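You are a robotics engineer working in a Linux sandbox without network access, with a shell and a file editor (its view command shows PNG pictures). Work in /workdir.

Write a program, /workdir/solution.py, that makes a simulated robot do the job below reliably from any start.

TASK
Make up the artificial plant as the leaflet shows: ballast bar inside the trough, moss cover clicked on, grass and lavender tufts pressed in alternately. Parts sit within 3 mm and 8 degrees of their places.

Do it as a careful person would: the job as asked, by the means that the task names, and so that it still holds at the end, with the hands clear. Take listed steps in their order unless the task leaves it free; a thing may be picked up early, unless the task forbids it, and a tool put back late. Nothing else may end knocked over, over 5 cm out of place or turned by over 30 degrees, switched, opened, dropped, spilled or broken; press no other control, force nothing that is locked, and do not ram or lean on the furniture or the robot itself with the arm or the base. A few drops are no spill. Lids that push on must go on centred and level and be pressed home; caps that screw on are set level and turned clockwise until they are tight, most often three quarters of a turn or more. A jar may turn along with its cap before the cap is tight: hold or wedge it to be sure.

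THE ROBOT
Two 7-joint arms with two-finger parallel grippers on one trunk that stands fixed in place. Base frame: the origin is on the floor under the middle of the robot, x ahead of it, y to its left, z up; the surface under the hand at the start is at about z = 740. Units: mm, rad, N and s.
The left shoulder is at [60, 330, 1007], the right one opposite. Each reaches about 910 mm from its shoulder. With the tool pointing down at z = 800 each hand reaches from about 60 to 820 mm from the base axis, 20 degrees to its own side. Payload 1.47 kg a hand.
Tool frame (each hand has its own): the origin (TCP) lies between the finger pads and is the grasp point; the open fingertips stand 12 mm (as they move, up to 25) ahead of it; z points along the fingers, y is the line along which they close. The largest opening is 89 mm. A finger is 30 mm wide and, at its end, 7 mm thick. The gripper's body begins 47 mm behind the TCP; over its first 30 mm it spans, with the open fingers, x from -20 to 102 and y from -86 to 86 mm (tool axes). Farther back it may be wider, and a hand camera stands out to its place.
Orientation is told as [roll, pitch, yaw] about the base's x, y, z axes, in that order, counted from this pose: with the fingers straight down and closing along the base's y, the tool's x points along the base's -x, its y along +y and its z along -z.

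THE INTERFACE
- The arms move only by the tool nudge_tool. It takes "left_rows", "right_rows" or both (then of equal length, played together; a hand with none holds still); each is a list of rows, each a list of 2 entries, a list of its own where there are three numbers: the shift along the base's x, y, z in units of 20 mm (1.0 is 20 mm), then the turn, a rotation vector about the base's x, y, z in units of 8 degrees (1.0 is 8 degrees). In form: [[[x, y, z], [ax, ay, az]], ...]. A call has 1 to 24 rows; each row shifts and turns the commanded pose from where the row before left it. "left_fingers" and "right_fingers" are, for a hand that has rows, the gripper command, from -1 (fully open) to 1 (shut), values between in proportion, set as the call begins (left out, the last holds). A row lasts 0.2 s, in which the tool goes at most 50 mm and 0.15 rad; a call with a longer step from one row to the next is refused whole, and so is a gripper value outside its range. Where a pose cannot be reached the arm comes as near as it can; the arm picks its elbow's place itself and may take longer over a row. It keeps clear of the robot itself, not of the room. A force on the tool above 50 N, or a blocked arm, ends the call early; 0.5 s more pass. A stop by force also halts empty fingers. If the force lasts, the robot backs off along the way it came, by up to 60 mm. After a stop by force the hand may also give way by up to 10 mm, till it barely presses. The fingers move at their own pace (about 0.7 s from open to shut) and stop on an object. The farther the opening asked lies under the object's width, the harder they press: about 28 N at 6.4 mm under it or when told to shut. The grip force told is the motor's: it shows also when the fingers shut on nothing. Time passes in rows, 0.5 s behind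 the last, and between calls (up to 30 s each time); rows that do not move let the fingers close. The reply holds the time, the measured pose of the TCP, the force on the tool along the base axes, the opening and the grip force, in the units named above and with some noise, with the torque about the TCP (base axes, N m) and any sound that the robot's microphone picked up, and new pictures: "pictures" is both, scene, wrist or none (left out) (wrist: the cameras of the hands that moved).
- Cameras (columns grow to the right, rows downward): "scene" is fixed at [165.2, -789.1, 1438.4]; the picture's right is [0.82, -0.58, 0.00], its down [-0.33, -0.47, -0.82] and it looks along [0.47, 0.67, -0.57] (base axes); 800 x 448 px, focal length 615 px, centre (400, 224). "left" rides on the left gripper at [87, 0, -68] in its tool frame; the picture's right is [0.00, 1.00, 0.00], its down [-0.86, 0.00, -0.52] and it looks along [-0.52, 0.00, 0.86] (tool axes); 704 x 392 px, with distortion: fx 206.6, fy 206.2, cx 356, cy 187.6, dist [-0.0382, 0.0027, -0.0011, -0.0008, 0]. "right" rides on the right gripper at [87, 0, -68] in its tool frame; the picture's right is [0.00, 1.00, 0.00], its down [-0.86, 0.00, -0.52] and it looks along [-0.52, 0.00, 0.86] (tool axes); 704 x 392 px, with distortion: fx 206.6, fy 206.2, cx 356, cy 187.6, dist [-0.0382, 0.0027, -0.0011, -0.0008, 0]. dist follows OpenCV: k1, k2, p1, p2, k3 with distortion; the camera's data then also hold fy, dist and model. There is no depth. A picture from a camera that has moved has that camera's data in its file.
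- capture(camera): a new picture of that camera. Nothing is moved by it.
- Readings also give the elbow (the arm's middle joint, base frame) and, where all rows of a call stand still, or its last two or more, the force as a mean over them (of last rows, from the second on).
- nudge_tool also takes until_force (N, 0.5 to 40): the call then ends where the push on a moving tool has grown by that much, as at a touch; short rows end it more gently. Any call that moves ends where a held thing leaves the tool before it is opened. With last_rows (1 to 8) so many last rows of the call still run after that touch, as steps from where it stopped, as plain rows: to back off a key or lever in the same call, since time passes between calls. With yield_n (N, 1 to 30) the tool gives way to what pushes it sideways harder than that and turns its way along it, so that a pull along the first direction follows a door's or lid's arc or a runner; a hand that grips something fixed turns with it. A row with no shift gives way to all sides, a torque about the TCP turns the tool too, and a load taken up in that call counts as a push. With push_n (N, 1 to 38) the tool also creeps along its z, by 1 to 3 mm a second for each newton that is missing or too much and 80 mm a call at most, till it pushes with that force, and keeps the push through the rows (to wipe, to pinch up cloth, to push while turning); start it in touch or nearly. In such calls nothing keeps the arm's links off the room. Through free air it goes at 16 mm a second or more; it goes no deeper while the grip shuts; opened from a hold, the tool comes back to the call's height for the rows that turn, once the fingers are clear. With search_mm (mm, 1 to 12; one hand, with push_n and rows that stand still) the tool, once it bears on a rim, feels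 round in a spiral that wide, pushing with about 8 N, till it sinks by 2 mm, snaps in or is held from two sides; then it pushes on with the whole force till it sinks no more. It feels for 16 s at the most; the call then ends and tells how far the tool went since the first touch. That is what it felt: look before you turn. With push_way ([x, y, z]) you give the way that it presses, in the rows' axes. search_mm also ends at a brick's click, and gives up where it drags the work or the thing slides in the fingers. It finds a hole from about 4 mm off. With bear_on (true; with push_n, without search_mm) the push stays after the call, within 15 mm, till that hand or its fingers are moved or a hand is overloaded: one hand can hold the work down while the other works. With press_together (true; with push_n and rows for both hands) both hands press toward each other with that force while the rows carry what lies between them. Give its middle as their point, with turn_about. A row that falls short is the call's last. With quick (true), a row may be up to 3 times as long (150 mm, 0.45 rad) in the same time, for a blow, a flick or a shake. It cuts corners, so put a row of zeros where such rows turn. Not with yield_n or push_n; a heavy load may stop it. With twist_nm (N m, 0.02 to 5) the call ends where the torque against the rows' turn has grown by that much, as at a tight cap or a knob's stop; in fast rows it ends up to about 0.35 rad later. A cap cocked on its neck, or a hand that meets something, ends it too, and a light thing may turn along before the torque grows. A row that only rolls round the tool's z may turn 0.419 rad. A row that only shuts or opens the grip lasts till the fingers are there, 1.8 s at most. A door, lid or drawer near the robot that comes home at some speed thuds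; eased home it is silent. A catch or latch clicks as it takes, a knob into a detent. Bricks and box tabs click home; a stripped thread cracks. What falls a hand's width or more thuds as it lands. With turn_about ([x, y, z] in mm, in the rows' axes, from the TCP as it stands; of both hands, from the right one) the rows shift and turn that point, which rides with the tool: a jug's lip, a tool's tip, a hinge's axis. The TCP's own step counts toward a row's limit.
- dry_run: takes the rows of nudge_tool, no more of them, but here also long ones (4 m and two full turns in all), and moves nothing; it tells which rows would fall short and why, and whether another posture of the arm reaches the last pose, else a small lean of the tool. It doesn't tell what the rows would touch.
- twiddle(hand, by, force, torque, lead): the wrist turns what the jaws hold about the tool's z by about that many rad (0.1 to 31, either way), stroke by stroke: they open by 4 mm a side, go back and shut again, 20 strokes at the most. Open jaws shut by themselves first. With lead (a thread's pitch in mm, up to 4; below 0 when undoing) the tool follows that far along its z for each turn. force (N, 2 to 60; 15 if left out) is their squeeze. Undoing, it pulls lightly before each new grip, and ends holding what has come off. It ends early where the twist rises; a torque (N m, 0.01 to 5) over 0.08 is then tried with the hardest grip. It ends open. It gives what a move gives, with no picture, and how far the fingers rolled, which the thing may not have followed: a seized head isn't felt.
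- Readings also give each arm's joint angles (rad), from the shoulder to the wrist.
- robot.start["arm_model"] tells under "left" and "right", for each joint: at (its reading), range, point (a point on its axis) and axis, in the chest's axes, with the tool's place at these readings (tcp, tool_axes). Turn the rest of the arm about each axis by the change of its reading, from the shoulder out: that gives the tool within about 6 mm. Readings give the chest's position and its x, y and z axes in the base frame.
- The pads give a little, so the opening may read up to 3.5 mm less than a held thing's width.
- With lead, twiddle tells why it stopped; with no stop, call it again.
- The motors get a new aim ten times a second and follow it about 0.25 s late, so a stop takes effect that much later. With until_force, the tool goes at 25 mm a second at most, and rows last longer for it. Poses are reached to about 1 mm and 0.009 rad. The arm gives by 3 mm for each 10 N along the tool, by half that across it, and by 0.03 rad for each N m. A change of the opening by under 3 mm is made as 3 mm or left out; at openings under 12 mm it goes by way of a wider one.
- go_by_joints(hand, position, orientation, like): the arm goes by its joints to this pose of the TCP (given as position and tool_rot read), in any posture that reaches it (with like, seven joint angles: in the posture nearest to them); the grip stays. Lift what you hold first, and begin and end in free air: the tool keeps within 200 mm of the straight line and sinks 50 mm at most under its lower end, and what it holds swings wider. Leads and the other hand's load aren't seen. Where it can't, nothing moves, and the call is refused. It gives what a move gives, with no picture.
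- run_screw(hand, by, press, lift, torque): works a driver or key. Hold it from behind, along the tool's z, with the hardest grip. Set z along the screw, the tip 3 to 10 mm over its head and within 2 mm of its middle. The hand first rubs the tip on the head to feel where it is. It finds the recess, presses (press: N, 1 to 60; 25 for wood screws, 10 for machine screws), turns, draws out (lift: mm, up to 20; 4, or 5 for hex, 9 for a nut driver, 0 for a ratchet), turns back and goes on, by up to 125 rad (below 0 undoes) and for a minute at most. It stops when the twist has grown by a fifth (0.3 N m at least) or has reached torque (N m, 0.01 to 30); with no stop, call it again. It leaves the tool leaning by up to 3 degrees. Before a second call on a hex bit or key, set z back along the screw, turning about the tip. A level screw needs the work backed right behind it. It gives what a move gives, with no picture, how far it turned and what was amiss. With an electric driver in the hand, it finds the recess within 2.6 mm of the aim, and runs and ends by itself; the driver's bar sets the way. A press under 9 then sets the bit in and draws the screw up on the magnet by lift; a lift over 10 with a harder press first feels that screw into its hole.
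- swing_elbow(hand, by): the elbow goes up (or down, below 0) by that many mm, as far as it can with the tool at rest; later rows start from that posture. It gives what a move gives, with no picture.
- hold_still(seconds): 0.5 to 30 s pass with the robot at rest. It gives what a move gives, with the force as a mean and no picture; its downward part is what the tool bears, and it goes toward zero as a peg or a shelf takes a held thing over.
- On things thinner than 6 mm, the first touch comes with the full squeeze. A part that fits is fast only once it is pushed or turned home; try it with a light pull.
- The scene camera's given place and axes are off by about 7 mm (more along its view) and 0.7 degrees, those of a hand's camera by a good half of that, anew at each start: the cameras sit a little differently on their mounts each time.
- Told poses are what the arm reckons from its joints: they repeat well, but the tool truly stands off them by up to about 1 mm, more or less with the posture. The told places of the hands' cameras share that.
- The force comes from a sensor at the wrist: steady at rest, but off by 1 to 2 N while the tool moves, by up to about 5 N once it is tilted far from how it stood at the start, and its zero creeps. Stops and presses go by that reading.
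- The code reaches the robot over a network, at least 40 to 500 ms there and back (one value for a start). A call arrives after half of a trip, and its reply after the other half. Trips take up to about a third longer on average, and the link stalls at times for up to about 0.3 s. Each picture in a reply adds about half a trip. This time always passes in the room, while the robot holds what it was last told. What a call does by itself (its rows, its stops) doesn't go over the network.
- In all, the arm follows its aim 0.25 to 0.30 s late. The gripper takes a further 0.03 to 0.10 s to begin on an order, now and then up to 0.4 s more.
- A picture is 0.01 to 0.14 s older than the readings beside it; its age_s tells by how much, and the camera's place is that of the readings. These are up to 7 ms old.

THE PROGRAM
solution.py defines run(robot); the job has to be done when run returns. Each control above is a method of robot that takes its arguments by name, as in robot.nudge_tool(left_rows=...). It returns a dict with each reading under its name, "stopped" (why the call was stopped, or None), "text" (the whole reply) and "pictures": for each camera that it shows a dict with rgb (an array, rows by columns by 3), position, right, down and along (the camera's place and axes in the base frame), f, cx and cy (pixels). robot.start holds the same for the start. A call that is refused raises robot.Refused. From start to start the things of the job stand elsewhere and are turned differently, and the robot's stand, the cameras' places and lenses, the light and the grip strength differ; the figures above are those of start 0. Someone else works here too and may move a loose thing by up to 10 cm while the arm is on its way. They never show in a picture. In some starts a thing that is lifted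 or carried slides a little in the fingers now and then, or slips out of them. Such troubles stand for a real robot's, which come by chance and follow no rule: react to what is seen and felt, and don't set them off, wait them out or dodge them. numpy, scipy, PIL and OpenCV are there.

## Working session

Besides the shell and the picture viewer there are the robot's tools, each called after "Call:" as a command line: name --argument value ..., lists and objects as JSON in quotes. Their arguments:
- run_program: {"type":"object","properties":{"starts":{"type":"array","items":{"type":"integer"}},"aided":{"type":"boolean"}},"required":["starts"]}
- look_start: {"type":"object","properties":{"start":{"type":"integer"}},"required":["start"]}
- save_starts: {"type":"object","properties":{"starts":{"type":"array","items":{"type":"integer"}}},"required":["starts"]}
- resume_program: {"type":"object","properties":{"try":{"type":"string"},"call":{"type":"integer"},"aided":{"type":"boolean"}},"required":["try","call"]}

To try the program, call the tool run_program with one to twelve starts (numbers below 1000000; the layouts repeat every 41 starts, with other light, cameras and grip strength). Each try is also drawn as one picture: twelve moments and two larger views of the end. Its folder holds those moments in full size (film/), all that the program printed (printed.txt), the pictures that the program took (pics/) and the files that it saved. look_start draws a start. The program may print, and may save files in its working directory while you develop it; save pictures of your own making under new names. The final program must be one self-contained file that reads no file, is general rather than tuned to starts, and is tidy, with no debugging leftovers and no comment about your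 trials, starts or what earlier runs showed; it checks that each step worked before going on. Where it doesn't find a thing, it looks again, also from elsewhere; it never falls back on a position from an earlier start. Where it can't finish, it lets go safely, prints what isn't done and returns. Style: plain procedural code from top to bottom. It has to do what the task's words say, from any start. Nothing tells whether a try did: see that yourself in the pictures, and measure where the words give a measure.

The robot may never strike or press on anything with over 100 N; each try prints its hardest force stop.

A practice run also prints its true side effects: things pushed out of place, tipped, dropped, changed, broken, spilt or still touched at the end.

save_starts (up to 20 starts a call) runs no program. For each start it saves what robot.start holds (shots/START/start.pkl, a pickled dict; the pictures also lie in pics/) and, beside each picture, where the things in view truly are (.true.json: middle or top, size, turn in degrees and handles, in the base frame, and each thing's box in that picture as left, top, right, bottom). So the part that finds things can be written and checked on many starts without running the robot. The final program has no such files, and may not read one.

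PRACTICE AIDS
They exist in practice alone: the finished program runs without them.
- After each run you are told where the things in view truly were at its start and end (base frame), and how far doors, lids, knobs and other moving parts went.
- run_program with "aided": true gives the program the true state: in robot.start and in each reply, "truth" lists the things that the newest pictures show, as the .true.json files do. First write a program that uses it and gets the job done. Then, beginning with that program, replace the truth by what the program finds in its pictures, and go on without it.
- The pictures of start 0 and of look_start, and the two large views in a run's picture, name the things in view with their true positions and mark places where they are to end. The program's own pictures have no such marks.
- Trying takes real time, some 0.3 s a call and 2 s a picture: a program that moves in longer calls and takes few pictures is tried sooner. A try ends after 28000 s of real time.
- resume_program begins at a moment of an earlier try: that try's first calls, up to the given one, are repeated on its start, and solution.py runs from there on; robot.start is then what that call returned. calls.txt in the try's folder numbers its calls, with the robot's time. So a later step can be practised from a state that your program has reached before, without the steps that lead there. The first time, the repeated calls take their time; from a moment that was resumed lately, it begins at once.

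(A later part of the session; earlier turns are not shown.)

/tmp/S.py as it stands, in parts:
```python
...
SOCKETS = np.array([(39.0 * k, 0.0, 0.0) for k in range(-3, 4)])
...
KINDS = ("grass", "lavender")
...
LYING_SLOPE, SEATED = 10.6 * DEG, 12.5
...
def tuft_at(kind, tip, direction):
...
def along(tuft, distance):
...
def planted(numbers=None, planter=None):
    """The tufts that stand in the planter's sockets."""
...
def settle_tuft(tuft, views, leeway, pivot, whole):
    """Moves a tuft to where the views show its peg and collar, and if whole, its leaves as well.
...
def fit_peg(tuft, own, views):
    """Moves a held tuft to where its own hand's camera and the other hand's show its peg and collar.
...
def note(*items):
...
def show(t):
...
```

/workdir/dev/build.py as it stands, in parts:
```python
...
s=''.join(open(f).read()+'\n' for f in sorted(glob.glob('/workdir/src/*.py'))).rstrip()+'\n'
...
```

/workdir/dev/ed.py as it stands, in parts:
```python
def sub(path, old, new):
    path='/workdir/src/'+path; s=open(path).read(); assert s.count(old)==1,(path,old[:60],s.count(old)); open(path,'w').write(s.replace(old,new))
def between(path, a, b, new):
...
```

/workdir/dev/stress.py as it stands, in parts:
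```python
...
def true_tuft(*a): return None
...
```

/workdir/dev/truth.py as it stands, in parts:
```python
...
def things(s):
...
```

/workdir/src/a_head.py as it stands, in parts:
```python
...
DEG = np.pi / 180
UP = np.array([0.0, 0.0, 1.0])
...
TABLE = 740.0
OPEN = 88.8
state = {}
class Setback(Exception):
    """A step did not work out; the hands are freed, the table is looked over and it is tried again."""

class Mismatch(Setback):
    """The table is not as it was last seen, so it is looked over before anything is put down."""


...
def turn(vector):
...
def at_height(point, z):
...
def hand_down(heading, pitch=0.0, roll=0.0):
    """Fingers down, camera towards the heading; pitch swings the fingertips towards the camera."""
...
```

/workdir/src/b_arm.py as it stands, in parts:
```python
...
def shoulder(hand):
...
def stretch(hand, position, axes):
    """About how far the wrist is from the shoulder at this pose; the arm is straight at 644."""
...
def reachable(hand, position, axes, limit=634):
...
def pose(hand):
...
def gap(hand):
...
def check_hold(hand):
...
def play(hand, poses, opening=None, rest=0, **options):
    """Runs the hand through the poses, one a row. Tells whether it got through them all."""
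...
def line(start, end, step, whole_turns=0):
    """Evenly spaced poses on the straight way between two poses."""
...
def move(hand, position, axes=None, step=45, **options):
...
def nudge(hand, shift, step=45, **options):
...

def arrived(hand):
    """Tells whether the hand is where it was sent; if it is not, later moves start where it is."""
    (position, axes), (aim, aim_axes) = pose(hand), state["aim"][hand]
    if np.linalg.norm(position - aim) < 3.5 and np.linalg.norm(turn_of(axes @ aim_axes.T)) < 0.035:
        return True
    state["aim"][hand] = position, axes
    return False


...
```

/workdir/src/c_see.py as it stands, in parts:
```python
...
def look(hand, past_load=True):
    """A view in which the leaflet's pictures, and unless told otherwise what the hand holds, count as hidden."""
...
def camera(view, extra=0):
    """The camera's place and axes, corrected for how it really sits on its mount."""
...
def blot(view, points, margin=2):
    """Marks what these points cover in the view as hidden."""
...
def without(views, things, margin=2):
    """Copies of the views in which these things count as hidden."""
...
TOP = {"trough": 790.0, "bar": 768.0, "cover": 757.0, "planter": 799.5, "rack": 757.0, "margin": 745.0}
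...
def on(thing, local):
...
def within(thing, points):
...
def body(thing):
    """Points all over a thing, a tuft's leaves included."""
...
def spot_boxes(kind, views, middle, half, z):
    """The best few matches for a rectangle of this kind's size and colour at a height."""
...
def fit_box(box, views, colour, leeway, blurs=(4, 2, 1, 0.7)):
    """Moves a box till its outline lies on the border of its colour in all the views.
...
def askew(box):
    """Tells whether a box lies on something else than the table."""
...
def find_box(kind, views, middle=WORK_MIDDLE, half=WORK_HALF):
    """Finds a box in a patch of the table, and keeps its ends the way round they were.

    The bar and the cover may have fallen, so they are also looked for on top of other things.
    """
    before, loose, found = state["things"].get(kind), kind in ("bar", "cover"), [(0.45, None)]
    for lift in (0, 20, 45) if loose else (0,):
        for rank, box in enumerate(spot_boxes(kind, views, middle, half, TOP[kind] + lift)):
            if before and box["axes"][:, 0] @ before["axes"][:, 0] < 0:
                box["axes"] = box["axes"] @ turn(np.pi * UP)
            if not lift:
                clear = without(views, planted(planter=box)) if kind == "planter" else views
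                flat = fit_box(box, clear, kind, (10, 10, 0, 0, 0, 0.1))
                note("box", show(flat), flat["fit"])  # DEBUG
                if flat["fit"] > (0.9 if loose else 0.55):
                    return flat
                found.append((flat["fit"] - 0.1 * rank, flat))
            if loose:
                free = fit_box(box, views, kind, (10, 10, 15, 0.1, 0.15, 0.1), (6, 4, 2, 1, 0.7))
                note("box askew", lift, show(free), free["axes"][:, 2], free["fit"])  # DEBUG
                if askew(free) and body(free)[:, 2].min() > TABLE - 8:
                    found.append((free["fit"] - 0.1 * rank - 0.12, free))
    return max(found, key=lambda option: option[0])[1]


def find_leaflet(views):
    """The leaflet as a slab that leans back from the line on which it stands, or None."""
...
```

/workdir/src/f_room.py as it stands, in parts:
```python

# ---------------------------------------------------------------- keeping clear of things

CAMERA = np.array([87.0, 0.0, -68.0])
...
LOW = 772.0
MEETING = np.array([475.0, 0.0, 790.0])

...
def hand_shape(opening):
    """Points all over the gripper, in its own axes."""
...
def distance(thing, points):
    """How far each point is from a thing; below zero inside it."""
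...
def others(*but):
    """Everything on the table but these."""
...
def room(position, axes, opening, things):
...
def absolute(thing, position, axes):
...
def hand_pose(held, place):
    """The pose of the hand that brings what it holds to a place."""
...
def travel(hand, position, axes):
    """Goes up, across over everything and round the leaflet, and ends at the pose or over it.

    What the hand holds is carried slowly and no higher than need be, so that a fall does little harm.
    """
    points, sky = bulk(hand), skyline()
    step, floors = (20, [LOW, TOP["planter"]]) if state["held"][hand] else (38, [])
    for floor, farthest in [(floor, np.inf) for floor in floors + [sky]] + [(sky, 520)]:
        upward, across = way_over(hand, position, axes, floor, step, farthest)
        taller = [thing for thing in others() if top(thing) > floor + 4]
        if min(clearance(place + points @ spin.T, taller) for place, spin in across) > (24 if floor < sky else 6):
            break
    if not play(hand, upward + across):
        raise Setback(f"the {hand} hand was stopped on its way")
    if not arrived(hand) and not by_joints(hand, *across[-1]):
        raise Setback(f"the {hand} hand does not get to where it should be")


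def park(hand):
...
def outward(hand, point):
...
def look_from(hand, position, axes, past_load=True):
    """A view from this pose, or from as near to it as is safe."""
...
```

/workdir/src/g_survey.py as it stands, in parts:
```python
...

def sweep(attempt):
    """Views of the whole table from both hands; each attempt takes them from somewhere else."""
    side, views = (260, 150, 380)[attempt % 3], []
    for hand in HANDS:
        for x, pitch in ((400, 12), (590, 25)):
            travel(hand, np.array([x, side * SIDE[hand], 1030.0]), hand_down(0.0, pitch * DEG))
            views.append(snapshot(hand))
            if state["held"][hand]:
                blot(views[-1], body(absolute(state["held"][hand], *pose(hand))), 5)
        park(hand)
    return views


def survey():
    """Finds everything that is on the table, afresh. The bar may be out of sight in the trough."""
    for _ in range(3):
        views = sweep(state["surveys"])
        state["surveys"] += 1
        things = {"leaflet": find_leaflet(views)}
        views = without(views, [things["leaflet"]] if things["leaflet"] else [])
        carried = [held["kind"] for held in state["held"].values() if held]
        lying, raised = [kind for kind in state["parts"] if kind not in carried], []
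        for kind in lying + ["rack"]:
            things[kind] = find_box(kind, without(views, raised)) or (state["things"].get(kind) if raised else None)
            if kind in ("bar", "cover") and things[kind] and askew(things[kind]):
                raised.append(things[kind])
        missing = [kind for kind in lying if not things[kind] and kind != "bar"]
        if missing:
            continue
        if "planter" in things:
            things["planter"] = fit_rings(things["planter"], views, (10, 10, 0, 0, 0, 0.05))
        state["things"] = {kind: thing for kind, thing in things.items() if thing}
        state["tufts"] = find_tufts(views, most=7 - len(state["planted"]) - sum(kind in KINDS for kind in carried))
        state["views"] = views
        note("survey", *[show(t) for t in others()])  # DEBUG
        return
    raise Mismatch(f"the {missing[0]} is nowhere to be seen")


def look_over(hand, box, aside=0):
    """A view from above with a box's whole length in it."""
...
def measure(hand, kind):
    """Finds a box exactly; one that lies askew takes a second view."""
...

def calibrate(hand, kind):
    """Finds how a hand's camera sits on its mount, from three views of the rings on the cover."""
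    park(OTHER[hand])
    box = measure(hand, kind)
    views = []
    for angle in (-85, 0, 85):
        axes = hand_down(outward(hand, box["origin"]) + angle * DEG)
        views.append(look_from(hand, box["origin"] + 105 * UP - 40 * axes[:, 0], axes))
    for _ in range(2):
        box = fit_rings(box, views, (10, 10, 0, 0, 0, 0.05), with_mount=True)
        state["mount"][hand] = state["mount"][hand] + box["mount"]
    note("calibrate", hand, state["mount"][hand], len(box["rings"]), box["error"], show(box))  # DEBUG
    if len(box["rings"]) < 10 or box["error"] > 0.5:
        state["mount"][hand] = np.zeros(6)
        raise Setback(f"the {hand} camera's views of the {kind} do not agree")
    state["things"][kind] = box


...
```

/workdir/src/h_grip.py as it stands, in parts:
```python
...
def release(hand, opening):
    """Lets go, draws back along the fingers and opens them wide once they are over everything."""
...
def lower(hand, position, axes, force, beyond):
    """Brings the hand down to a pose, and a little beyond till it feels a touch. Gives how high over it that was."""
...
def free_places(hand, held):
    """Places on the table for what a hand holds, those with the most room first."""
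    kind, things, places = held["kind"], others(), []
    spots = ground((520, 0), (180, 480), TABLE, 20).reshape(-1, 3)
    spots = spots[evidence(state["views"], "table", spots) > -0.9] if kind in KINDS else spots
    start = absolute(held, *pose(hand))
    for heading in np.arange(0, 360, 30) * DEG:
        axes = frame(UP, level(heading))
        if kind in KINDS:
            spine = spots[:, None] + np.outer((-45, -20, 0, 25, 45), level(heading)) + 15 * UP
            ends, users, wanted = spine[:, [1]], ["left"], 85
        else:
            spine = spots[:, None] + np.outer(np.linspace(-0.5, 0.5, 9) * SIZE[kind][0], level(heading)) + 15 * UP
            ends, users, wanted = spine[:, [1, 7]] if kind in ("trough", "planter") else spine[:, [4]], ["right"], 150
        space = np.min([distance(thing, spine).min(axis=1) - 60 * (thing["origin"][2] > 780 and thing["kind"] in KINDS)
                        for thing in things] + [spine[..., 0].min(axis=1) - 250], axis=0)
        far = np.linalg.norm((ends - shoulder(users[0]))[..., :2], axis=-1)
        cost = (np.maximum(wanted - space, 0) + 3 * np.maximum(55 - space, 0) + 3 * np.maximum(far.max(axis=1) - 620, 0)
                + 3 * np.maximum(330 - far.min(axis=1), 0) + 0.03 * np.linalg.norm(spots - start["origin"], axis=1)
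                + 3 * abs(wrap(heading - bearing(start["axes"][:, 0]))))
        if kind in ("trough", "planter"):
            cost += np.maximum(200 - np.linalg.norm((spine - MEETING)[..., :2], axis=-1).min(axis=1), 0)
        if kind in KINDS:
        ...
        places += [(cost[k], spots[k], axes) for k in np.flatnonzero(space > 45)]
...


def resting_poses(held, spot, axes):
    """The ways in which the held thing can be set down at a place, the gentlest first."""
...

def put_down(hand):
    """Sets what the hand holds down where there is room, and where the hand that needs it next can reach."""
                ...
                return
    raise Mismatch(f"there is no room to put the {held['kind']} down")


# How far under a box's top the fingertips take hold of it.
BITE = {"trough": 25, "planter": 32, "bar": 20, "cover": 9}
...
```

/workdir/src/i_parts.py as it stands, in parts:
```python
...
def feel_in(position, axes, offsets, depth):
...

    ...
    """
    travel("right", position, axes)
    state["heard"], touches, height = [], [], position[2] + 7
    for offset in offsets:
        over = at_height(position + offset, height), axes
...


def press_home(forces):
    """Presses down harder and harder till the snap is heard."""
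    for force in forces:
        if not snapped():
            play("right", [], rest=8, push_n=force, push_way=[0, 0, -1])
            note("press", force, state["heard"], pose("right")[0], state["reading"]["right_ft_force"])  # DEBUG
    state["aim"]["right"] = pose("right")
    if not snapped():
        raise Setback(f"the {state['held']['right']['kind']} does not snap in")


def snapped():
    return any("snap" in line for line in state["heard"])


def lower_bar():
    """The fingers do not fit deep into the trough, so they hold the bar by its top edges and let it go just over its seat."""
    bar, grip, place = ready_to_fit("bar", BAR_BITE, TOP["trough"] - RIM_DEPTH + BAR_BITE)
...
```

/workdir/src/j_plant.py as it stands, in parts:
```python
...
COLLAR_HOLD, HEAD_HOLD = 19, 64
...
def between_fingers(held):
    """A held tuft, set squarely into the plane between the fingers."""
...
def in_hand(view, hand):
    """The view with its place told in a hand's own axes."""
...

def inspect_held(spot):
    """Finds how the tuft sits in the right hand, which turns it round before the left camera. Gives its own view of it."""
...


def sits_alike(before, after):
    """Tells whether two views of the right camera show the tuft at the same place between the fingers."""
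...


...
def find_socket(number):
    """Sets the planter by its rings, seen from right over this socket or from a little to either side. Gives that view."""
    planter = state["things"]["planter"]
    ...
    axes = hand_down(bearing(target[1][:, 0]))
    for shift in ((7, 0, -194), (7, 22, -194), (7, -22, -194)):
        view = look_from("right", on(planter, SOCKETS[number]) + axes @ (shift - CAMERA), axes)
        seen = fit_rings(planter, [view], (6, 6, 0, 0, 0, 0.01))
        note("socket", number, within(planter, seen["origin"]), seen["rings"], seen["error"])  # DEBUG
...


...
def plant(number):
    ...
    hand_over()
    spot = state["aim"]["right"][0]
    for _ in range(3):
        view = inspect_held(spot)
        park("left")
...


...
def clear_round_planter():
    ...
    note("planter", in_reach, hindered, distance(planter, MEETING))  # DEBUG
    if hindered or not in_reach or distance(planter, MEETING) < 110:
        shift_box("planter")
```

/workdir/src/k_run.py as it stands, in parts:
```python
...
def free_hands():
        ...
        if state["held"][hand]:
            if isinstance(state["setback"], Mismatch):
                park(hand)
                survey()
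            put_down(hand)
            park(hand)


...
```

View /workdir/dev/a.png

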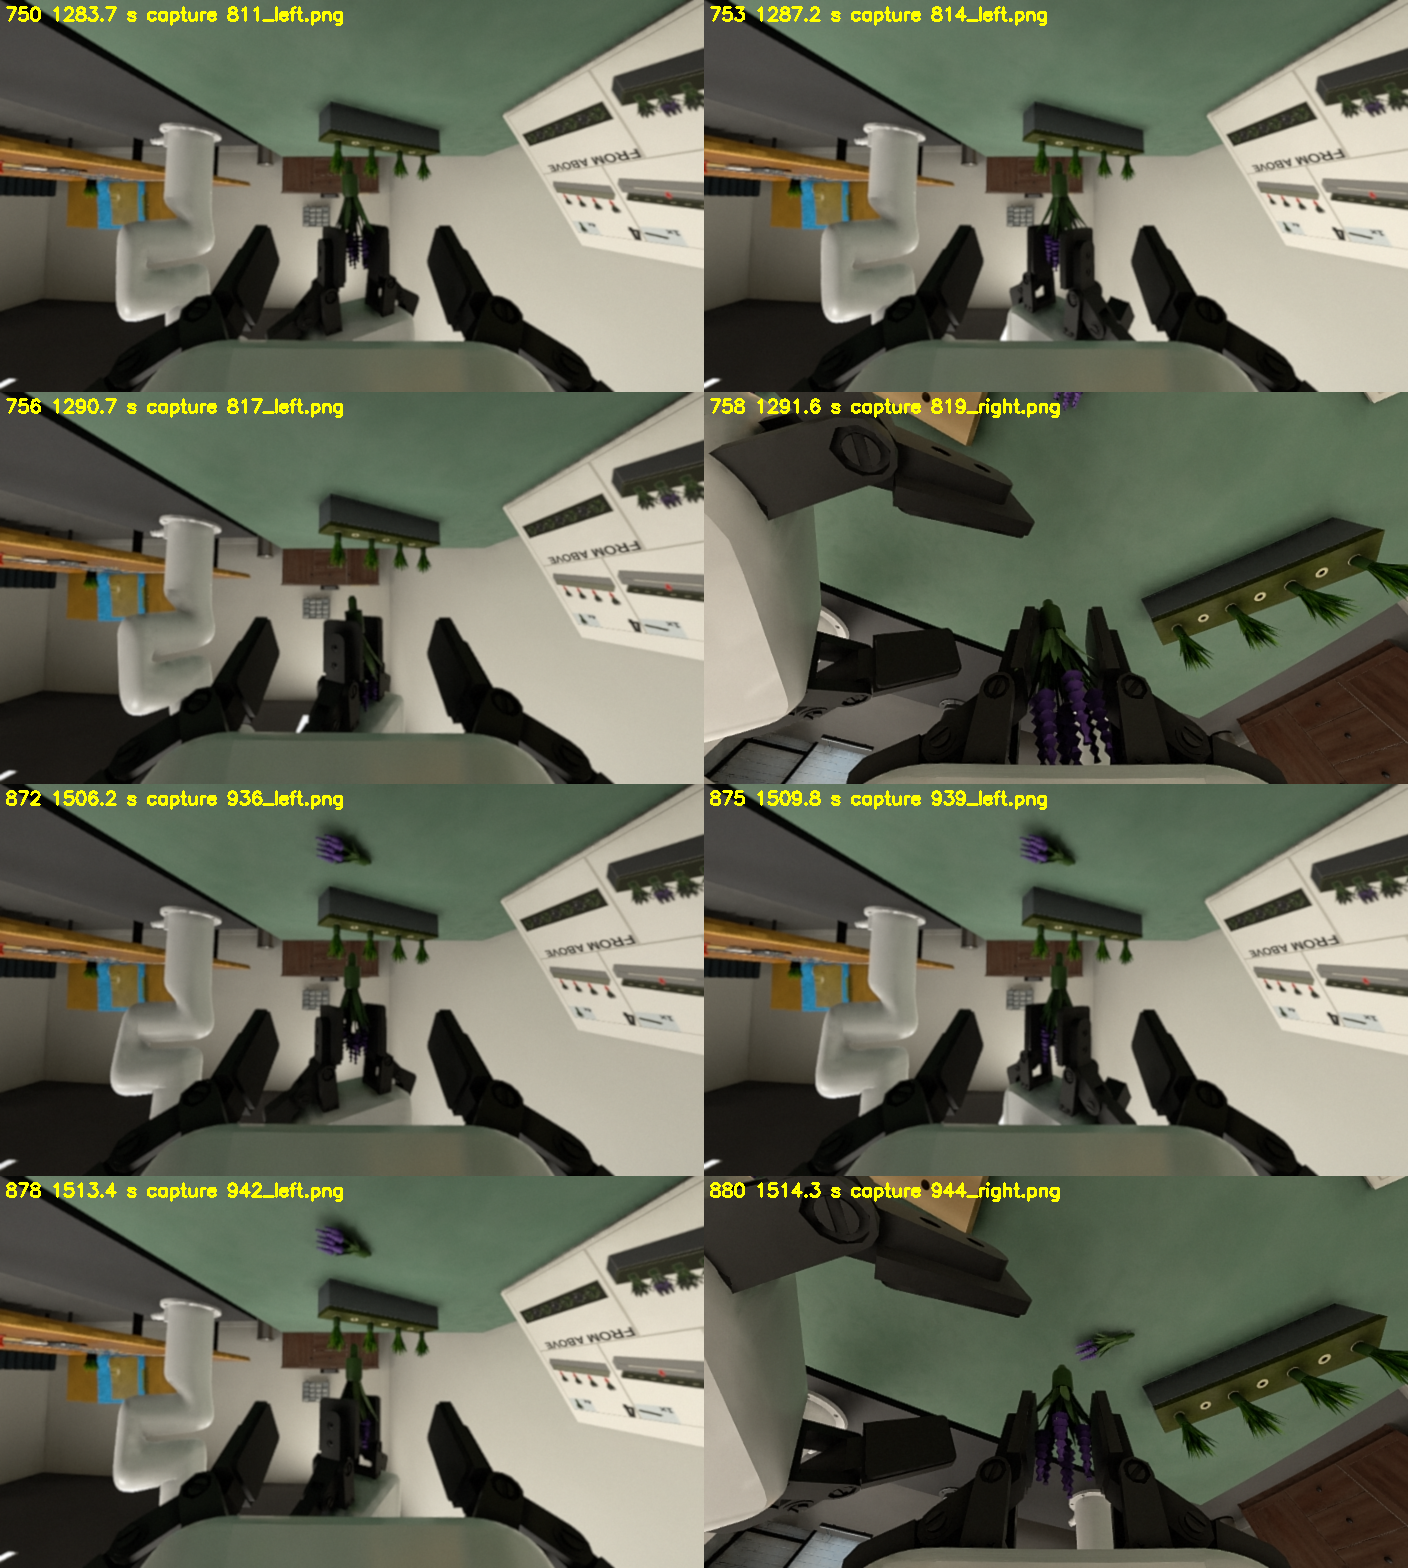

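```bash
cd /workdir && grep -v " box \|peg fit\|alike\|offered\|received\|feel\|pushed\|STEP" runs/026_start113/notes.txt | sed 's/<leaflet[^>]*>//; s/<rack[^>]*>//; s/<[gl] \[[^>]*s90 q0.00>//g' | awk '$1>1380' | cut -c1-210
```

```text
1433 inspect [-0.97 -2.87 60.62] [ 0.22 -0.99 15.67] 3 None
1441 socket 6 [-1.7   2.78  0.  ] [4, 5, 6] 0.12
1450 press 17 ['heard: snap'] [ 600.7 -176.   851.4] [-5.0, 0.6, 16.5]
1455 chosen <l [690.1  14.8 752.3] h156 s10 q0.55> left True 14.06 34
1467 examine <l [690.5  14.9 752.3] h155 s11 q1.76> <l [538.   60.4 759.5] h-27 s8 q0.55>
1480 grasp left lavender 14.00 [ 0.29 -0.28  0.12]
1529 inspect [-0.72 -2.09 66.11] [-1.73 -1.   21.14] 3 None
1538 socket 1 [ 0.13 -0.81  0.  ] [1] 0.01
1551 press 17 ['heard: snap'] [ 504.7 -342.1  858. ] [-4.2, 0.7, 15.7]
1556 chosen <l [538.   60.4 759.5] h-27 s8 q0.55> left True 23.49 34
1568 examine <l [531.2  64.5 753. ] h-29 s11 q1.81>
1568 chosen <l [631.1 280.8 752. ] h-46 s9 q0.52> left False 0.30 52
1574 examine <l [632.4 281.4 756.3] h-47 s12 q1.51>
1586 grasp left lavender 32.00 [ 0.26 -0.54  0.21]
1595 put down left <l [539.6 440.7 753. ] h-60 s11 q1.51> 3.92
1600 chosen <l [539.6 440.7 753.3] h-60 s11 q1.00> left True 1.48 34
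1604 examine <l [541.1 441.7 753.2] h-59 s11 q1.57>
1617 grasp left lavender 14.00 [ 0.1  -0.98  1.09]
1669 inspect [-0.03 -4.22 64.75] [ 1.2  -1.56 19.84] 3 None
1677 socket 3 [0. 0. 0.] [] 0.00
1679 socket 3 [0. 0. 0.] [] 0.00
1682 socket 3 [0. 0. 0.] [] 0.00
1682 Setback: the planter is not where it was
1697 stopped stopped in row 6 (right hand): the held thing left the tool; the commanded  8.40 [ 399.6 -379.7 1030.1]
1697 Setback: the lavender slipped out of the right hand
1724 survey  <planter [ 540.9 -279.3  799.5] h59.7>  <l [532.8  63.7 752.1] h-30 s10 q0.50> <g [ 538.6 -299.3  809.4] h31 s8 q0.22>    
1724 chosen <l [532.8  63.7 752.1] h-30 s10 q0.50> right False 10.00 52
1734 examine <l [529.9  63.9 752.8] h-31 s11 q1.64>
1748 grasp right lavender 32.80 [-0.6   0.6  -0.01]
1756 put down right <l [430.9 -25.3 770.1] h30 s40 q1.64> -2.15
1761 chosen <l [439.3 -20.4 753.3] h30 s11 q1.00> left True 1.48 34
1775 examine <l [445.2 -85.7 752.1] h-0 s10 q0.62>
1788 grasp left lavender 14.40 [-0.71 -0.07  0.12]
1843 inspect [-1.41 -1.77 54.18] [-0.97  2.6   9.39] 1 None
1843 Setback: the tuft does not sit well in the right hand
1859 put down right <l [496.6 -10.4 777.7] h-150 s55 q0.42> -19.38
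1885 survey  <planter [ 542.5 -279.3  799.5] h61.0>  <g [ 537.3 -310.1  817.8] h59 s-11 q0.49> <l [487.9 -18.7 752.2] h-155 s10 q0.53> <l [ 251.5 -532.6  752.2] h-178 s10 q0.24>    
1885 chosen <l [487.9 -18.7 752.2] h-155 s10 q0.53> left True 1.34 34
1892 examine <l [487.6 -18.  752.9] h-157 s11 q1.81>
1905 grasp left lavender 14.00 [-0.01 -0.23  0.66]
1954 inspect [-0.86 -1.35 65.68] [-1.14 -0.75 20.68] 3 None
1962 socket 3 [0. 0. 0.] [] 0.00
1964 socket 3 [0. 0. 0.] [] 0.00
1966 socket 3 [0. 0. 0.] [] 0.00
1966 Setback: the planter is not where it was
1986 stopped stopped in row 10 (right hand): the held thing left the tool; the commanded 0.00 [ 400.2 -293.8 1017.9]
1986 Setback: the lavender slipped out of the right hand
2017 survey  <planter [ 544.  -278.8  799.5] h62.1>  <l [ 422.9 -271.5  752.3] h144 s10 q0.54> <g [ 531.9 -290.4  805.2] h-19 s6 q0.38> <l [ 253.3 -527.1  751.6] h171 s9 q0.30>    
2017 chosen <l [ 422.9 -271.5  752.3] h144 s10 q0.54> left False 0.10 52
2026 examine <l [ 424.7 -272.1  753. ] h148 s11 q1.89>
2039 grasp left lavender 32.00 [ 0.67 -0.33  2.12]
2048 put down left <l [ 400.7 -120.4  753. ] h150 s11 q1.89> -0.81
2054 chosen <l [ 400.7 -120.4  753.3] h150 s11 q1.00> left True 1.48 34
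2059 examine <l [ 402.5 -119.5  753.1] h147 s11 q1.88>
2071 grasp left lavender 13.60 [-0.97  0.27  0.11]
2122 inspect [ 2.92 -3.96 67.96] [ 0.31 -1.48 23.11] 3 None
2131 socket 3 [0. 0. 0.] [] 0.00
2133 socket 3 [0. 0. 0.] [] 0.00
2135 socket 3 [0. 0. 0.] [] 0.00
2135 Setback: the planter is not where it was
2158 survey  <planter [ 541.9 -279.8  799.5] h60.6>  <g [ 539.7 -301.9  825.5] h31 s-18 q0.18>    
2166 put down right <l [ 449.6 -120.   782.8] h180 s70 q0.72> 12.72
2190 survey  <planter [ 543.9 -279.1  799.5] h61.6>  <g [ 539.3 -309.1  824.6] h64 s-19 q0.49> <l [ 464.8 -114.   752. ] h-167 s10 q0.52> <l [ 255.9 -530.7  752.3] h-180 s9 q0.24>    
2190 chosen <l [ 464.8 -114.   752. ] h-167 s10 q0.52> left True 1.42 34
2198 examine <l [ 463.1 -113.1  752.8] h-170 s11 q1.87>
2211 grasp left lavender 14.00 [0.24 0.11 0.03]
2261 inspect [ 1.41 -1.84 68.2 ] [-0.22 -0.18 23.26] 3 None
2270 socket 3 [0. 0. 0.] [] 0.00
2272 socket 3 [0. 0. 0.] [] 0.00
2274 socket 3 [0. 0. 0.] [] 0.00
2274 Setback: the planter is not where it was
2303 survey  <planter [ 544.3 -279.1  799.5] h62.4>  <g [ 531.1 -287.   807.8] h-17 s6 q0.38> <l [ 253.2 -527.8  752.3] h171 s9 q0.30>    
2313 put down right <l [ 449.6 -100.   782.8] h180 s70 q0.75> 3.93
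2335 survey  <planter [ 540.6 -279.3  799.5] h59.3>  <l [ 455.1 -100.4  752.1] h-177 s10 q0.54> <g [ 539.6 -301.8  814.4] h29 s-9 q0.21>    
2335 chosen <l [ 455.1 -100.4  752.1] h-177 s10 q0.54> left True 1.38 34
2343 examine <l [453.1 -97.6 753.2] h-177 s11 q1.83>
2355 grasp left lavender 14.00 [ 0.41 -0.04  1.4 ]
2390 stopped stopped in row 12 (right hand): the held thing left the tool; the commanded 0.00 [474.8   3.1 910.7]
2390 Setback: the lavender slipped out of the right hand
2423 survey  <planter [ 544.  -279.4  799.5] h61.6>  <g [ 538.  -310.1  820.6] h64 s-14 q0.48> <l [377.8 -24.5 752.1] h-156 s10 q0.57> <l [ 252.8 -531.6  751.8] h-179 s9 q0.24>    
2423 chosen <l [377.8 -24.5 752.1] h-156 s10 q0.57> left True 1.39 34
2432 examine <l [377.8 -23.8 753.1] h-159 s11 q1.89>
2444 grasp left lavender 14.00 [-0.32 -0.28  0.82]
2449 stopped stopped in row 13 (left hand): the held thing left the tool; the commanded  0.00 [473.7  39.2 844.2]
2449 Setback: the lavender slipped out of the left hand
2479 survey  <planter [ 544.2 -278.9  799.5] h62.2>  <l [ 370.7 -209.   752.3] h-175 s10 q0.62> <g [ 532.2 -287.7  807.3] h-20 s5 q0.39> <l [ 254.1 -526.1  752.1] h171 s9 q0.32>    
2479 chosen <l [ 370.7 -209.   752.3] h-175 s10 q0.62> left True 1.40 34
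2487 examine <l [ 372.7 -208.3  753.1] h-176 s11 q1.88>
2500 grasp left lavender 14.00 [ 0.4  -0.26  1.18]
2549 inspect [ 0.87 -1.43 66.81] [ 0.45 -0.81 21.82] 3 None
2557 socket 5 [-1.55  2.19  0.  ] [4, 5] 0.71
2569 press 17 ['heard: snap'] [ 582.  -208.8  857.5] [-5.5, 1.1, 15.3]
2580 check 0 0.31
2580 check 2 0.84
2580 check 6 0.92
2580 check 1 0.95
2580 check 5 0.65
2580 chosen <g [ 532.2 -287.7  807.3] h-20 s5 q0.39> left True 16.48 34
2592 examine <g [ 557.  -326.5  787.9] h-62 s-83 q0.52> <l [ 509.3 -278.9  802.4] h134 s16 q0.59>
2592 Setback: neither hand can get at the grass tuft
2625 survey  <planter [ 541.4 -279.2  799.5] h59.5>  <g [ 543.7 -300.4  816.5] h43 s-12 q0.21>     
2625 chosen <g [ 543.7 -300.4  816.5] h43 s-12 q0.21> right False 2.29 52
2633 examine <g [ 531.2 -317.5  816.4] h55 s-4 q0.53> <g [ 538.1 -291.7  776.8] h102 s-87 q0.59>
2641 touch [ 2.49  2.02 13.56]
2641 Setback: something is in the way of the fingers at the grass
2672 survey  <planter [ 544.8 -279.6  799.5] h63.8>  <g [ 520.3 -293.3  807.5] h6 s-0 q0.45> <l [ 256.4 -529.4  751.9] h177 s9 q0.24>     
2672 chosen <g [ 520.3 -293.3  807.5] h6 s-0 q0.45> left True 9.41 34
2681 examine <g [ 538.1 -326.1  819.7] h99 s-8 q0.57> <l [ 522.6 -312.9  774.3] h-3 s-14 q0.40>
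2681 chosen <g [ 538.1 -326.1  819.7] h99 s-8 q0.57> right False 5.62 52
2692 examine <g [ 483.1 -396.1  760.7] h79 s-6 q0.39> <l [ 529.8 -271.6  757.8] h10 s-5 q0.29>
2692 Setback: neither hand can get at the grass tuft
2726 survey  <planter [ 544.5 -278.4  799.5] h62.0>  <g [ 520.2 -295.8  807.2] h7 s5 q0.36> <l [ 254.  -527.1  752.3] h170 s9 q0.33>     
2726 chosen <g [ 520.2 -295.8  807.2] h7 s5 q0.36> left True 18.97 34
2735 examine <g [ 531.1 -318.6  826.4] h79 s-24 q0.67> <l [ 536.8 -318.6  766.1] h-0 s9 q0.32>
2735 chosen <g [ 531.1 -318.6  826.4] h79 s-24 q0.67> right False 2.96 52
2748 examine <g [ 534.9 -288.9  791.3] h-14 s-81 q0.68>
2748 Setback: neither hand can get at the grass tuft
2777 survey  <planter [ 540.1 -278.8  799.5] h57.9>  <g [ 547.5 -305.4  826.7] h-91 s-88 q0.21>     
2783 examine <g [ 524.1 -307.4  811.9] h35 s-0 q0.42> <g [ 500.6 -316.   785.9] h139 s-77 q0.27>
2783 chosen <g [ 524.1 -307.4  811.9] h35 s-0 q0.42> right False 4.45 52
2797 grasp right grass 33.60 [0.35 1.43 0.12]
2812 put down right <g [ 359.7 -200.6  760.1] h60 s-10 q0.42> -3.06
2817 chosen <g [ 359.6 -200.7  753.3] h60 s11 q1.00> left True 1.48 34
2829 examine <g [ 358.6 -191.9  753.7] h44 s11 q1.51>
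2842 grasp left grass 14.00 [-0.06  0.06  0.19]
2896 inspect [-0.77 -2.16 61.67] [-1.25 -0.93 16.69] 3 None
2904 socket 4 [-9.81 -3.04  0.  ] [3, 4] 0.64
2915 press 17 ['heard: snap'] [ 561.1 -252.5  852.6] [-7.9, 1.1, 16.4]
2920 Setback: no lavender tuft is to be seen
2946 survey  <planter [ 538.7 -289.2  799.5] h61.8>  <l [ 251.3 -532.6  752.2] h-176 s9 q0.24>      
2946 chosen <l [ 251.3 -532.6  752.2] h-176 s9 q0.24> right False 18.57 52
2952 examine <l [ 250.1 -525.6  753.5] h169 s11 q1.92>
2966 grasp right lavender 32.00 [-0.39  0.13  0.21]
2977 put down right <l [ 380.8 -180.   753. ] h180 s11 q1.92> 0.40
2982 chosen <l [ 380.8 -180.   753.3] h180 s11 q1.00> left True 1.48 34
2992 examine <l [ 384.1 -178.1  752.6] h180 s11 q1.92>
3005 grasp left lavender 14.00 [ 0.6  -0.46  0.67]
3068 inspect [ 1.56 -0.91 64.18] [ 0.65 -0.44 19.19] 3 None
3076 socket 3 [ 0.01 -0.3   0.  ] [3] 0.00
3094 press 17 ['heard: snap'] [ 544.5 -289.1  855.3] [-6.8, 0.4, 17.4]
3105 check 0 0.44
3105 check 2 0.80
3105 check 6 0.92
3105 check 1 0.89
3105 check 5 0.65
3105 check 4 0.96
3105 check 3 0.86
```

```bash
cd /workdir && cat > /tmp/e3.py <<'E'
import sys,re; sys.path.insert(0,'/workdir/dev')
from ed import sub, between
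# no more surveys with a load
between('a_head.py','class Mismatch','# ------','')
for f in ('g_survey.py','h_grip.py','i_parts.py','j_plant.py'):
    p='/workdir/src/'+f; s=open(p).read(); open(p,'w').write(s.replace('raise Mismatch','raise Setback'))
sub('k_run.py','''            if isinstance(state["setback"], Mismatch):
                park(hand)
                survey()
''','')
sub('g_survey.py','''def sweep(attempt):''','''def table_views(attempt):''')
sub('g_survey.py','''views = sweep(state''','''views = table_views(state''')
sub('g_survey.py','''            if state["held"][hand]:
                blot(views[-1], body(absolute(state["held"][hand], *pose(hand))), 5)
''','')
between('g_survey.py','        carried = [held','        if missing:','''        raised = []
        for kind in state["parts"] + ["rack"]:
            things[kind] = find_box(kind, without(views, raised)) or (state["things"].get(kind) if raised else None)
            if kind in ("bar", "cover") and things[kind] and askew(things[kind]):
                raised.append(things[kind])
        missing = [kind for kind in state["parts"] if not things[kind] and kind != "bar"]
''')
sub('g_survey.py',''' - sum(kind in KINDS for kind in carried))''',')')
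sub('f_room.py','''    step, floors = (20, [LOW, TOP["planter"]]) if state["held"][hand] else (38, [])
''','''    step = 20 if state["held"][hand] else 38
    floors = [LOW, TOP["planter"]] if state["held"][hand] and not state["setback"] else []
''')
sub('f_room.py','MEETING = np.array([475.0, 0.0, 790.0])','MEETING = np.array([(475.0, y, 790.0) for y in (0, 120, 240)])')
sub('h_grip.py','''np.linalg.norm((spine - MEETING)[..., :2], axis=-1).min(axis=1), 0)''','''np.linalg.norm((spine[:, :, None] - MEETING)[..., :2], axis=-1).min(axis=(1, 2)), 0)''')
sub('j_plant.py','distance(planter, MEETING) < 110','distance(planter, MEETING).min() < 110')
between('h_grip.py','def put_down','# How far under','''def put_down_plan(hand, held, tried):
    """A place for what the hand holds that is away from those tried, with the hand's pose there."""
    for _, spot, axes in free_places(hand, held):
        if all(np.linalg.norm(spot - other) > 100 for other in tried):
            for place in resting_poses(held, spot, axes):
                position, spin = hand_pose(held, place)
                if (spin[2, 2] < -0.75 and stretch(hand, position + 60 * UP, spin) < 625
                        and (position + hand_shape(gap(hand)) @ spin.T)[:, 2].min() > TABLE
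                        and room(position, spin, min(gap(hand) + 18, OPEN), others()) > 8 and reachable(hand, position, spin)):
                    return spot, axes, place
    raise Setback(f"there is no room to put the {held['kind']} down")


def put_down(hand):
    """Sets what the hand holds down where there is room, and where the hand that needs it next can reach."""
    held, tried = state["held"][hand], []
    if held["kind"] in KINDS:
        held = between_fingers(held)
    for _ in range(3):
        spot, axes, place = put_down_plan(hand, held, tried)
        position, spin = hand_pose(held, place)
        under = (position + hand_shape(gap(hand)) @ spin.T)[:, 2].min() - TABLE
        height = lower(hand, position, spin, 3, max(under - 4, 5))
        note("put down", hand, show(place), height)  # DEBUG
        if height < 25:
            break
        tried.append(spot)
    if held["kind"] in KINDS:
        state["tufts"].append(tuft_at(held["kind"], at_height(place["origin"], TABLE + 5), axes @ turn([0, -LYING_SLOPE, 0])[:, 0]))
    else:
        state["things"][held["kind"]] = place
    release(hand, min(gap(hand) + 18, OPEN))


''')
# calibration within reach of either hand
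between('g_survey.py','def calibrate','    for _ in range(2):','''def calibrate(hand, kind):
    """Finds how a hand's camera sits on its mount, from three views of the rings on the cover."""
    park("left")
    box = measure("right", kind)
    if hand == "left":
        park("right")
    middle = min(on(box, SOCKETS[2:5]), key=lambda socket: np.linalg.norm(socket - shoulder(hand)))
    heading = outward(hand, middle)
    for pitch in (0, 15, 28, 40):
        turns = [hand_down(heading, pitch * DEG) @ turn([0, 0, angle * DEG]) for angle in (85, 0, -85)]
        poses = [(middle - axes @ (40, 0, 105 + pitch), axes) for axes in turns]
        if all(stretch(hand, *place) < 636 for place in poses):
            break
    views = [look_from(hand, *place) for place in poses]
''')
# best box of all, its last place included
between('c_see.py','    before, loose, found =','    return max(found','''    before, loose, found = state["things"].get(kind), kind in ("bar", "cover"), [(0.45, None)]
    for lift in (0, 20, 45) if loose else (0,):
        boxes = spot_boxes(kind, views, middle, half, TOP[kind] + lift)
        if before and not loose:
            boxes.insert(1, before)
        for rank, box in enumerate(boxes):
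            if before and box["axes"][:, 0] @ before["axes"][:, 0] < 0:
                box["axes"] = box["axes"] @ turn(np.pi * UP)
            if not lift:
                clear = without(views, planted(planter=box)) if kind == "planter" else views
                flat = fit_box(box, clear, kind, (10, 10, 0, 0, 0, 0.1))
                note("box", show(flat), flat["fit"])  # DEBUG
                if flat["fit"] > 0.9:
                    return flat
                found.append((flat["fit"] - 0.1 * rank * (box is not before), flat))
            if loose:
                free = fit_box(box, views, kind, (10, 10, 15, 0.1, 0.15, 0.1), (6, 4, 2, 1, 0.7))
                note("box askew", lift, show(free), free["axes"][:, 2], free["fit"])  # DEBUG
                if askew(free) and body(free)[:, 2].min() > TABLE - 8:
                    found.append((free["fit"] - 0.1 * rank - 0.12, free))
''')
# a light pull where no snap is heard
sub('i_parts.py','''    travel("right", position, axes)
    state["heard"], touches''','''    travel("right", position, axes)
    state["hanging"] = force_at_rest("right")
    state["heard"], touches''')
between('i_parts.py','def press_home','def snapped','''def press_home(forces):
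    """Presses down harder and harder till the snap is heard. If none is, a light pull shows whether the part is fast."""
    for force in forces:
        if not snapped():
            play("right", [], rest=8, push_n=force, push_way=[0, 0, -1])
            note("press", force, state["heard"], pose("right")[0], state["reading"]["right_ft_force"])  # DEBUG
    state["aim"]["right"] = pose("right")
    if not snapped():
        nudge("right", 5 * UP, step=1.5)
        pull = state["hanging"] - force_at_rest("right")
        note("pull", pull, pose("right")[0])  # DEBUG
        if pull[2] < 1:
            raise Setback(f"the {state['held']['right']['kind']} does not snap in")
        nudge("right", -4 * UP, step=1.5)


''')
sub('b_arm.py','''def arrived(hand):''','''def force_at_rest(hand):
    play(hand, [], rest=3)
    return np.array(state["reading"][hand + "_ft_force"], float)


def arrived(hand):''')
between('j_plant.py','def inspect_held','def sits_alike','''def inspect_held(spot, guess):
    """Finds how the tuft sits in the right hand, which turns it round before the left camera.

    Gives the right camera's first view of it.
    """
    spot, watching, views = at_height(spot, 955), hand_down(np.pi / 2, -55 * DEG), []
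    post = (0, 165, -72) - watching @ CAMERA
    while room(spot + post, watching, OPEN, others()) < 12:
        spot = spot + 10 * UP
    travel("left", spot + post + (0, 60, 0), watching)
    travel("right", spot, hand_down(-120 * DEG))
    move("left", spot + post, step=20)
    first = look("right", past_load=False)
    for heading in (-120, -45, 30):
        move("right", spot, hand_down(heading * DEG))
        views.append(in_hand(look("left"), "right"))
    own = in_hand(look("right", past_load=False), "right")
    nudge("left", (0, 90, 0))
    check_hold("right")
    held = fit_peg(settle_tuft(guess, views, (8, 3, 4, 0, 0.15, 0.15), HEAD_HOLD, False), own, views)
    note("inspect", held["origin"], along(held, 45.0), held["agree"], true_tuft("right"))  # DEBUG
    keep("inspect", guess=guess, held=held, views=views + [own], right=pose("right"))  # DEBUG
    _, aside, ahead = held["origin"]
    if held["agree"] < 2 or held["axes"][2, 0] > -np.cos(20 * DEG) or abs(aside) > 8 or not 50 < ahead < 85:
        raise Setback("the tuft does not sit well in the right hand")
    state["held"]["right"] = held
    return first


''')
sub('j_plant.py','''    spot = state["aim"]["right"][0]
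    for _ in range(3):
        view = inspect_held(spot)''','''    spot, received = state["aim"]["right"][0], state["held"]["right"]
    for _ in range(3):
        view = inspect_held(spot, received)''')
sub('j_plant.py','''seen from right over this socket or from a little to either side.''','''seen from beside this socket or else from right over it.''')
sub('j_plant.py','''    for shift in ((7, 0, -194), (7, 22, -194), (7, -22, -194)):
        view = look_from("right", on(planter, SOCKETS[number]) + axes @ (shift - CAMERA), axes)
''','''    side = np.sign(axes[:, 1] @ (MEETING[0] - planter["origin"]) + 1e-6)
    for aside in (70, 30, 0):
        view = look_from("right", on(planter, SOCKETS[number]) + axes @ ((7, side * aside, -194) - CAMERA), axes)
''')
E
python3 /tmp/e3.py; python3 dev/build.py
cat > dev/x_drop.py <<'E'

RNG = []
plain_feel = feel_in
plain_snapped = snapped
def keep(*a, **k): pass
def snapped():
    held = state["held"]["right"]
    return plain_snapped() and not (held["kind"] == "cover" or len(state["planted"]) in (0, 1))
def feel_in(position, axes, offsets, depth):
    if not RNG:
        RNG.append(np.random.default_rng(int(state["robot"].start["pictures"]["left"]["rgb"].sum())))
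        RNG.append(RNG[0].integers(2, 7))
    rng, held = RNG[0], state["held"]["right"]
    if held["kind"] in KINDS and len(state["planted"]) >= RNG[1]:
        top_ = at_height(position, state["aim"]["right"][0][2]), axes
        poses = line(state["aim"]["right"], top_, 10) + line(top_, (position + 3 * UP, axes), 5)
        k = rng.integers(3, len(poses))
        play("right", poses[:k])
        note("STRESS drop", within(state["things"]["planter"], absolute(held, *pose("right"))["origin"]), state["planted"])
        state["held"]["right"] = None
        play("right", [], opening=gap("right") + 12, rest=4)
        play("right", [], opening=0, rest=3)
        release("right", 16)
        planter = state["things"]["planter"]
        look_over("right", planter, 110)
        truth = state["reading"]["truth"]
        for t in truth:
            if "tuft" in t["name"] and "rack" not in t["name"]:
                c = within(planter, np.array(t["centre"], float))
                if abs(c[0]) < 200 and abs(c[1]) < 90 and not (abs(c[2] - 32.5) < 1 and t["tilt"] < 2):
                    print("dropped", t["name"], c, t["tilt"], "planted", state["planted"], "calls", state["reading"]["time"])
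                    if c[2] > -20:
                        print(repr(state["mount"]), show(planter), state["misses"])
                        raise SystemExit
        raise Setback("STRESS")
    return plain_feel(position, axes, offsets, depth)
plain_run = run
def run(robot):
    try:
        plain_run(robot)
    except SystemExit:
        pickle.dump({k: v for k, v in state.items() if k in ("mount", "things", "planted", "parts", "misses", "table", "tufts")}, open("state.pkl", "wb"))
E
python3 dev/build.py dev/x_drop.py
```

```text
1879 lines
1921 lines
```

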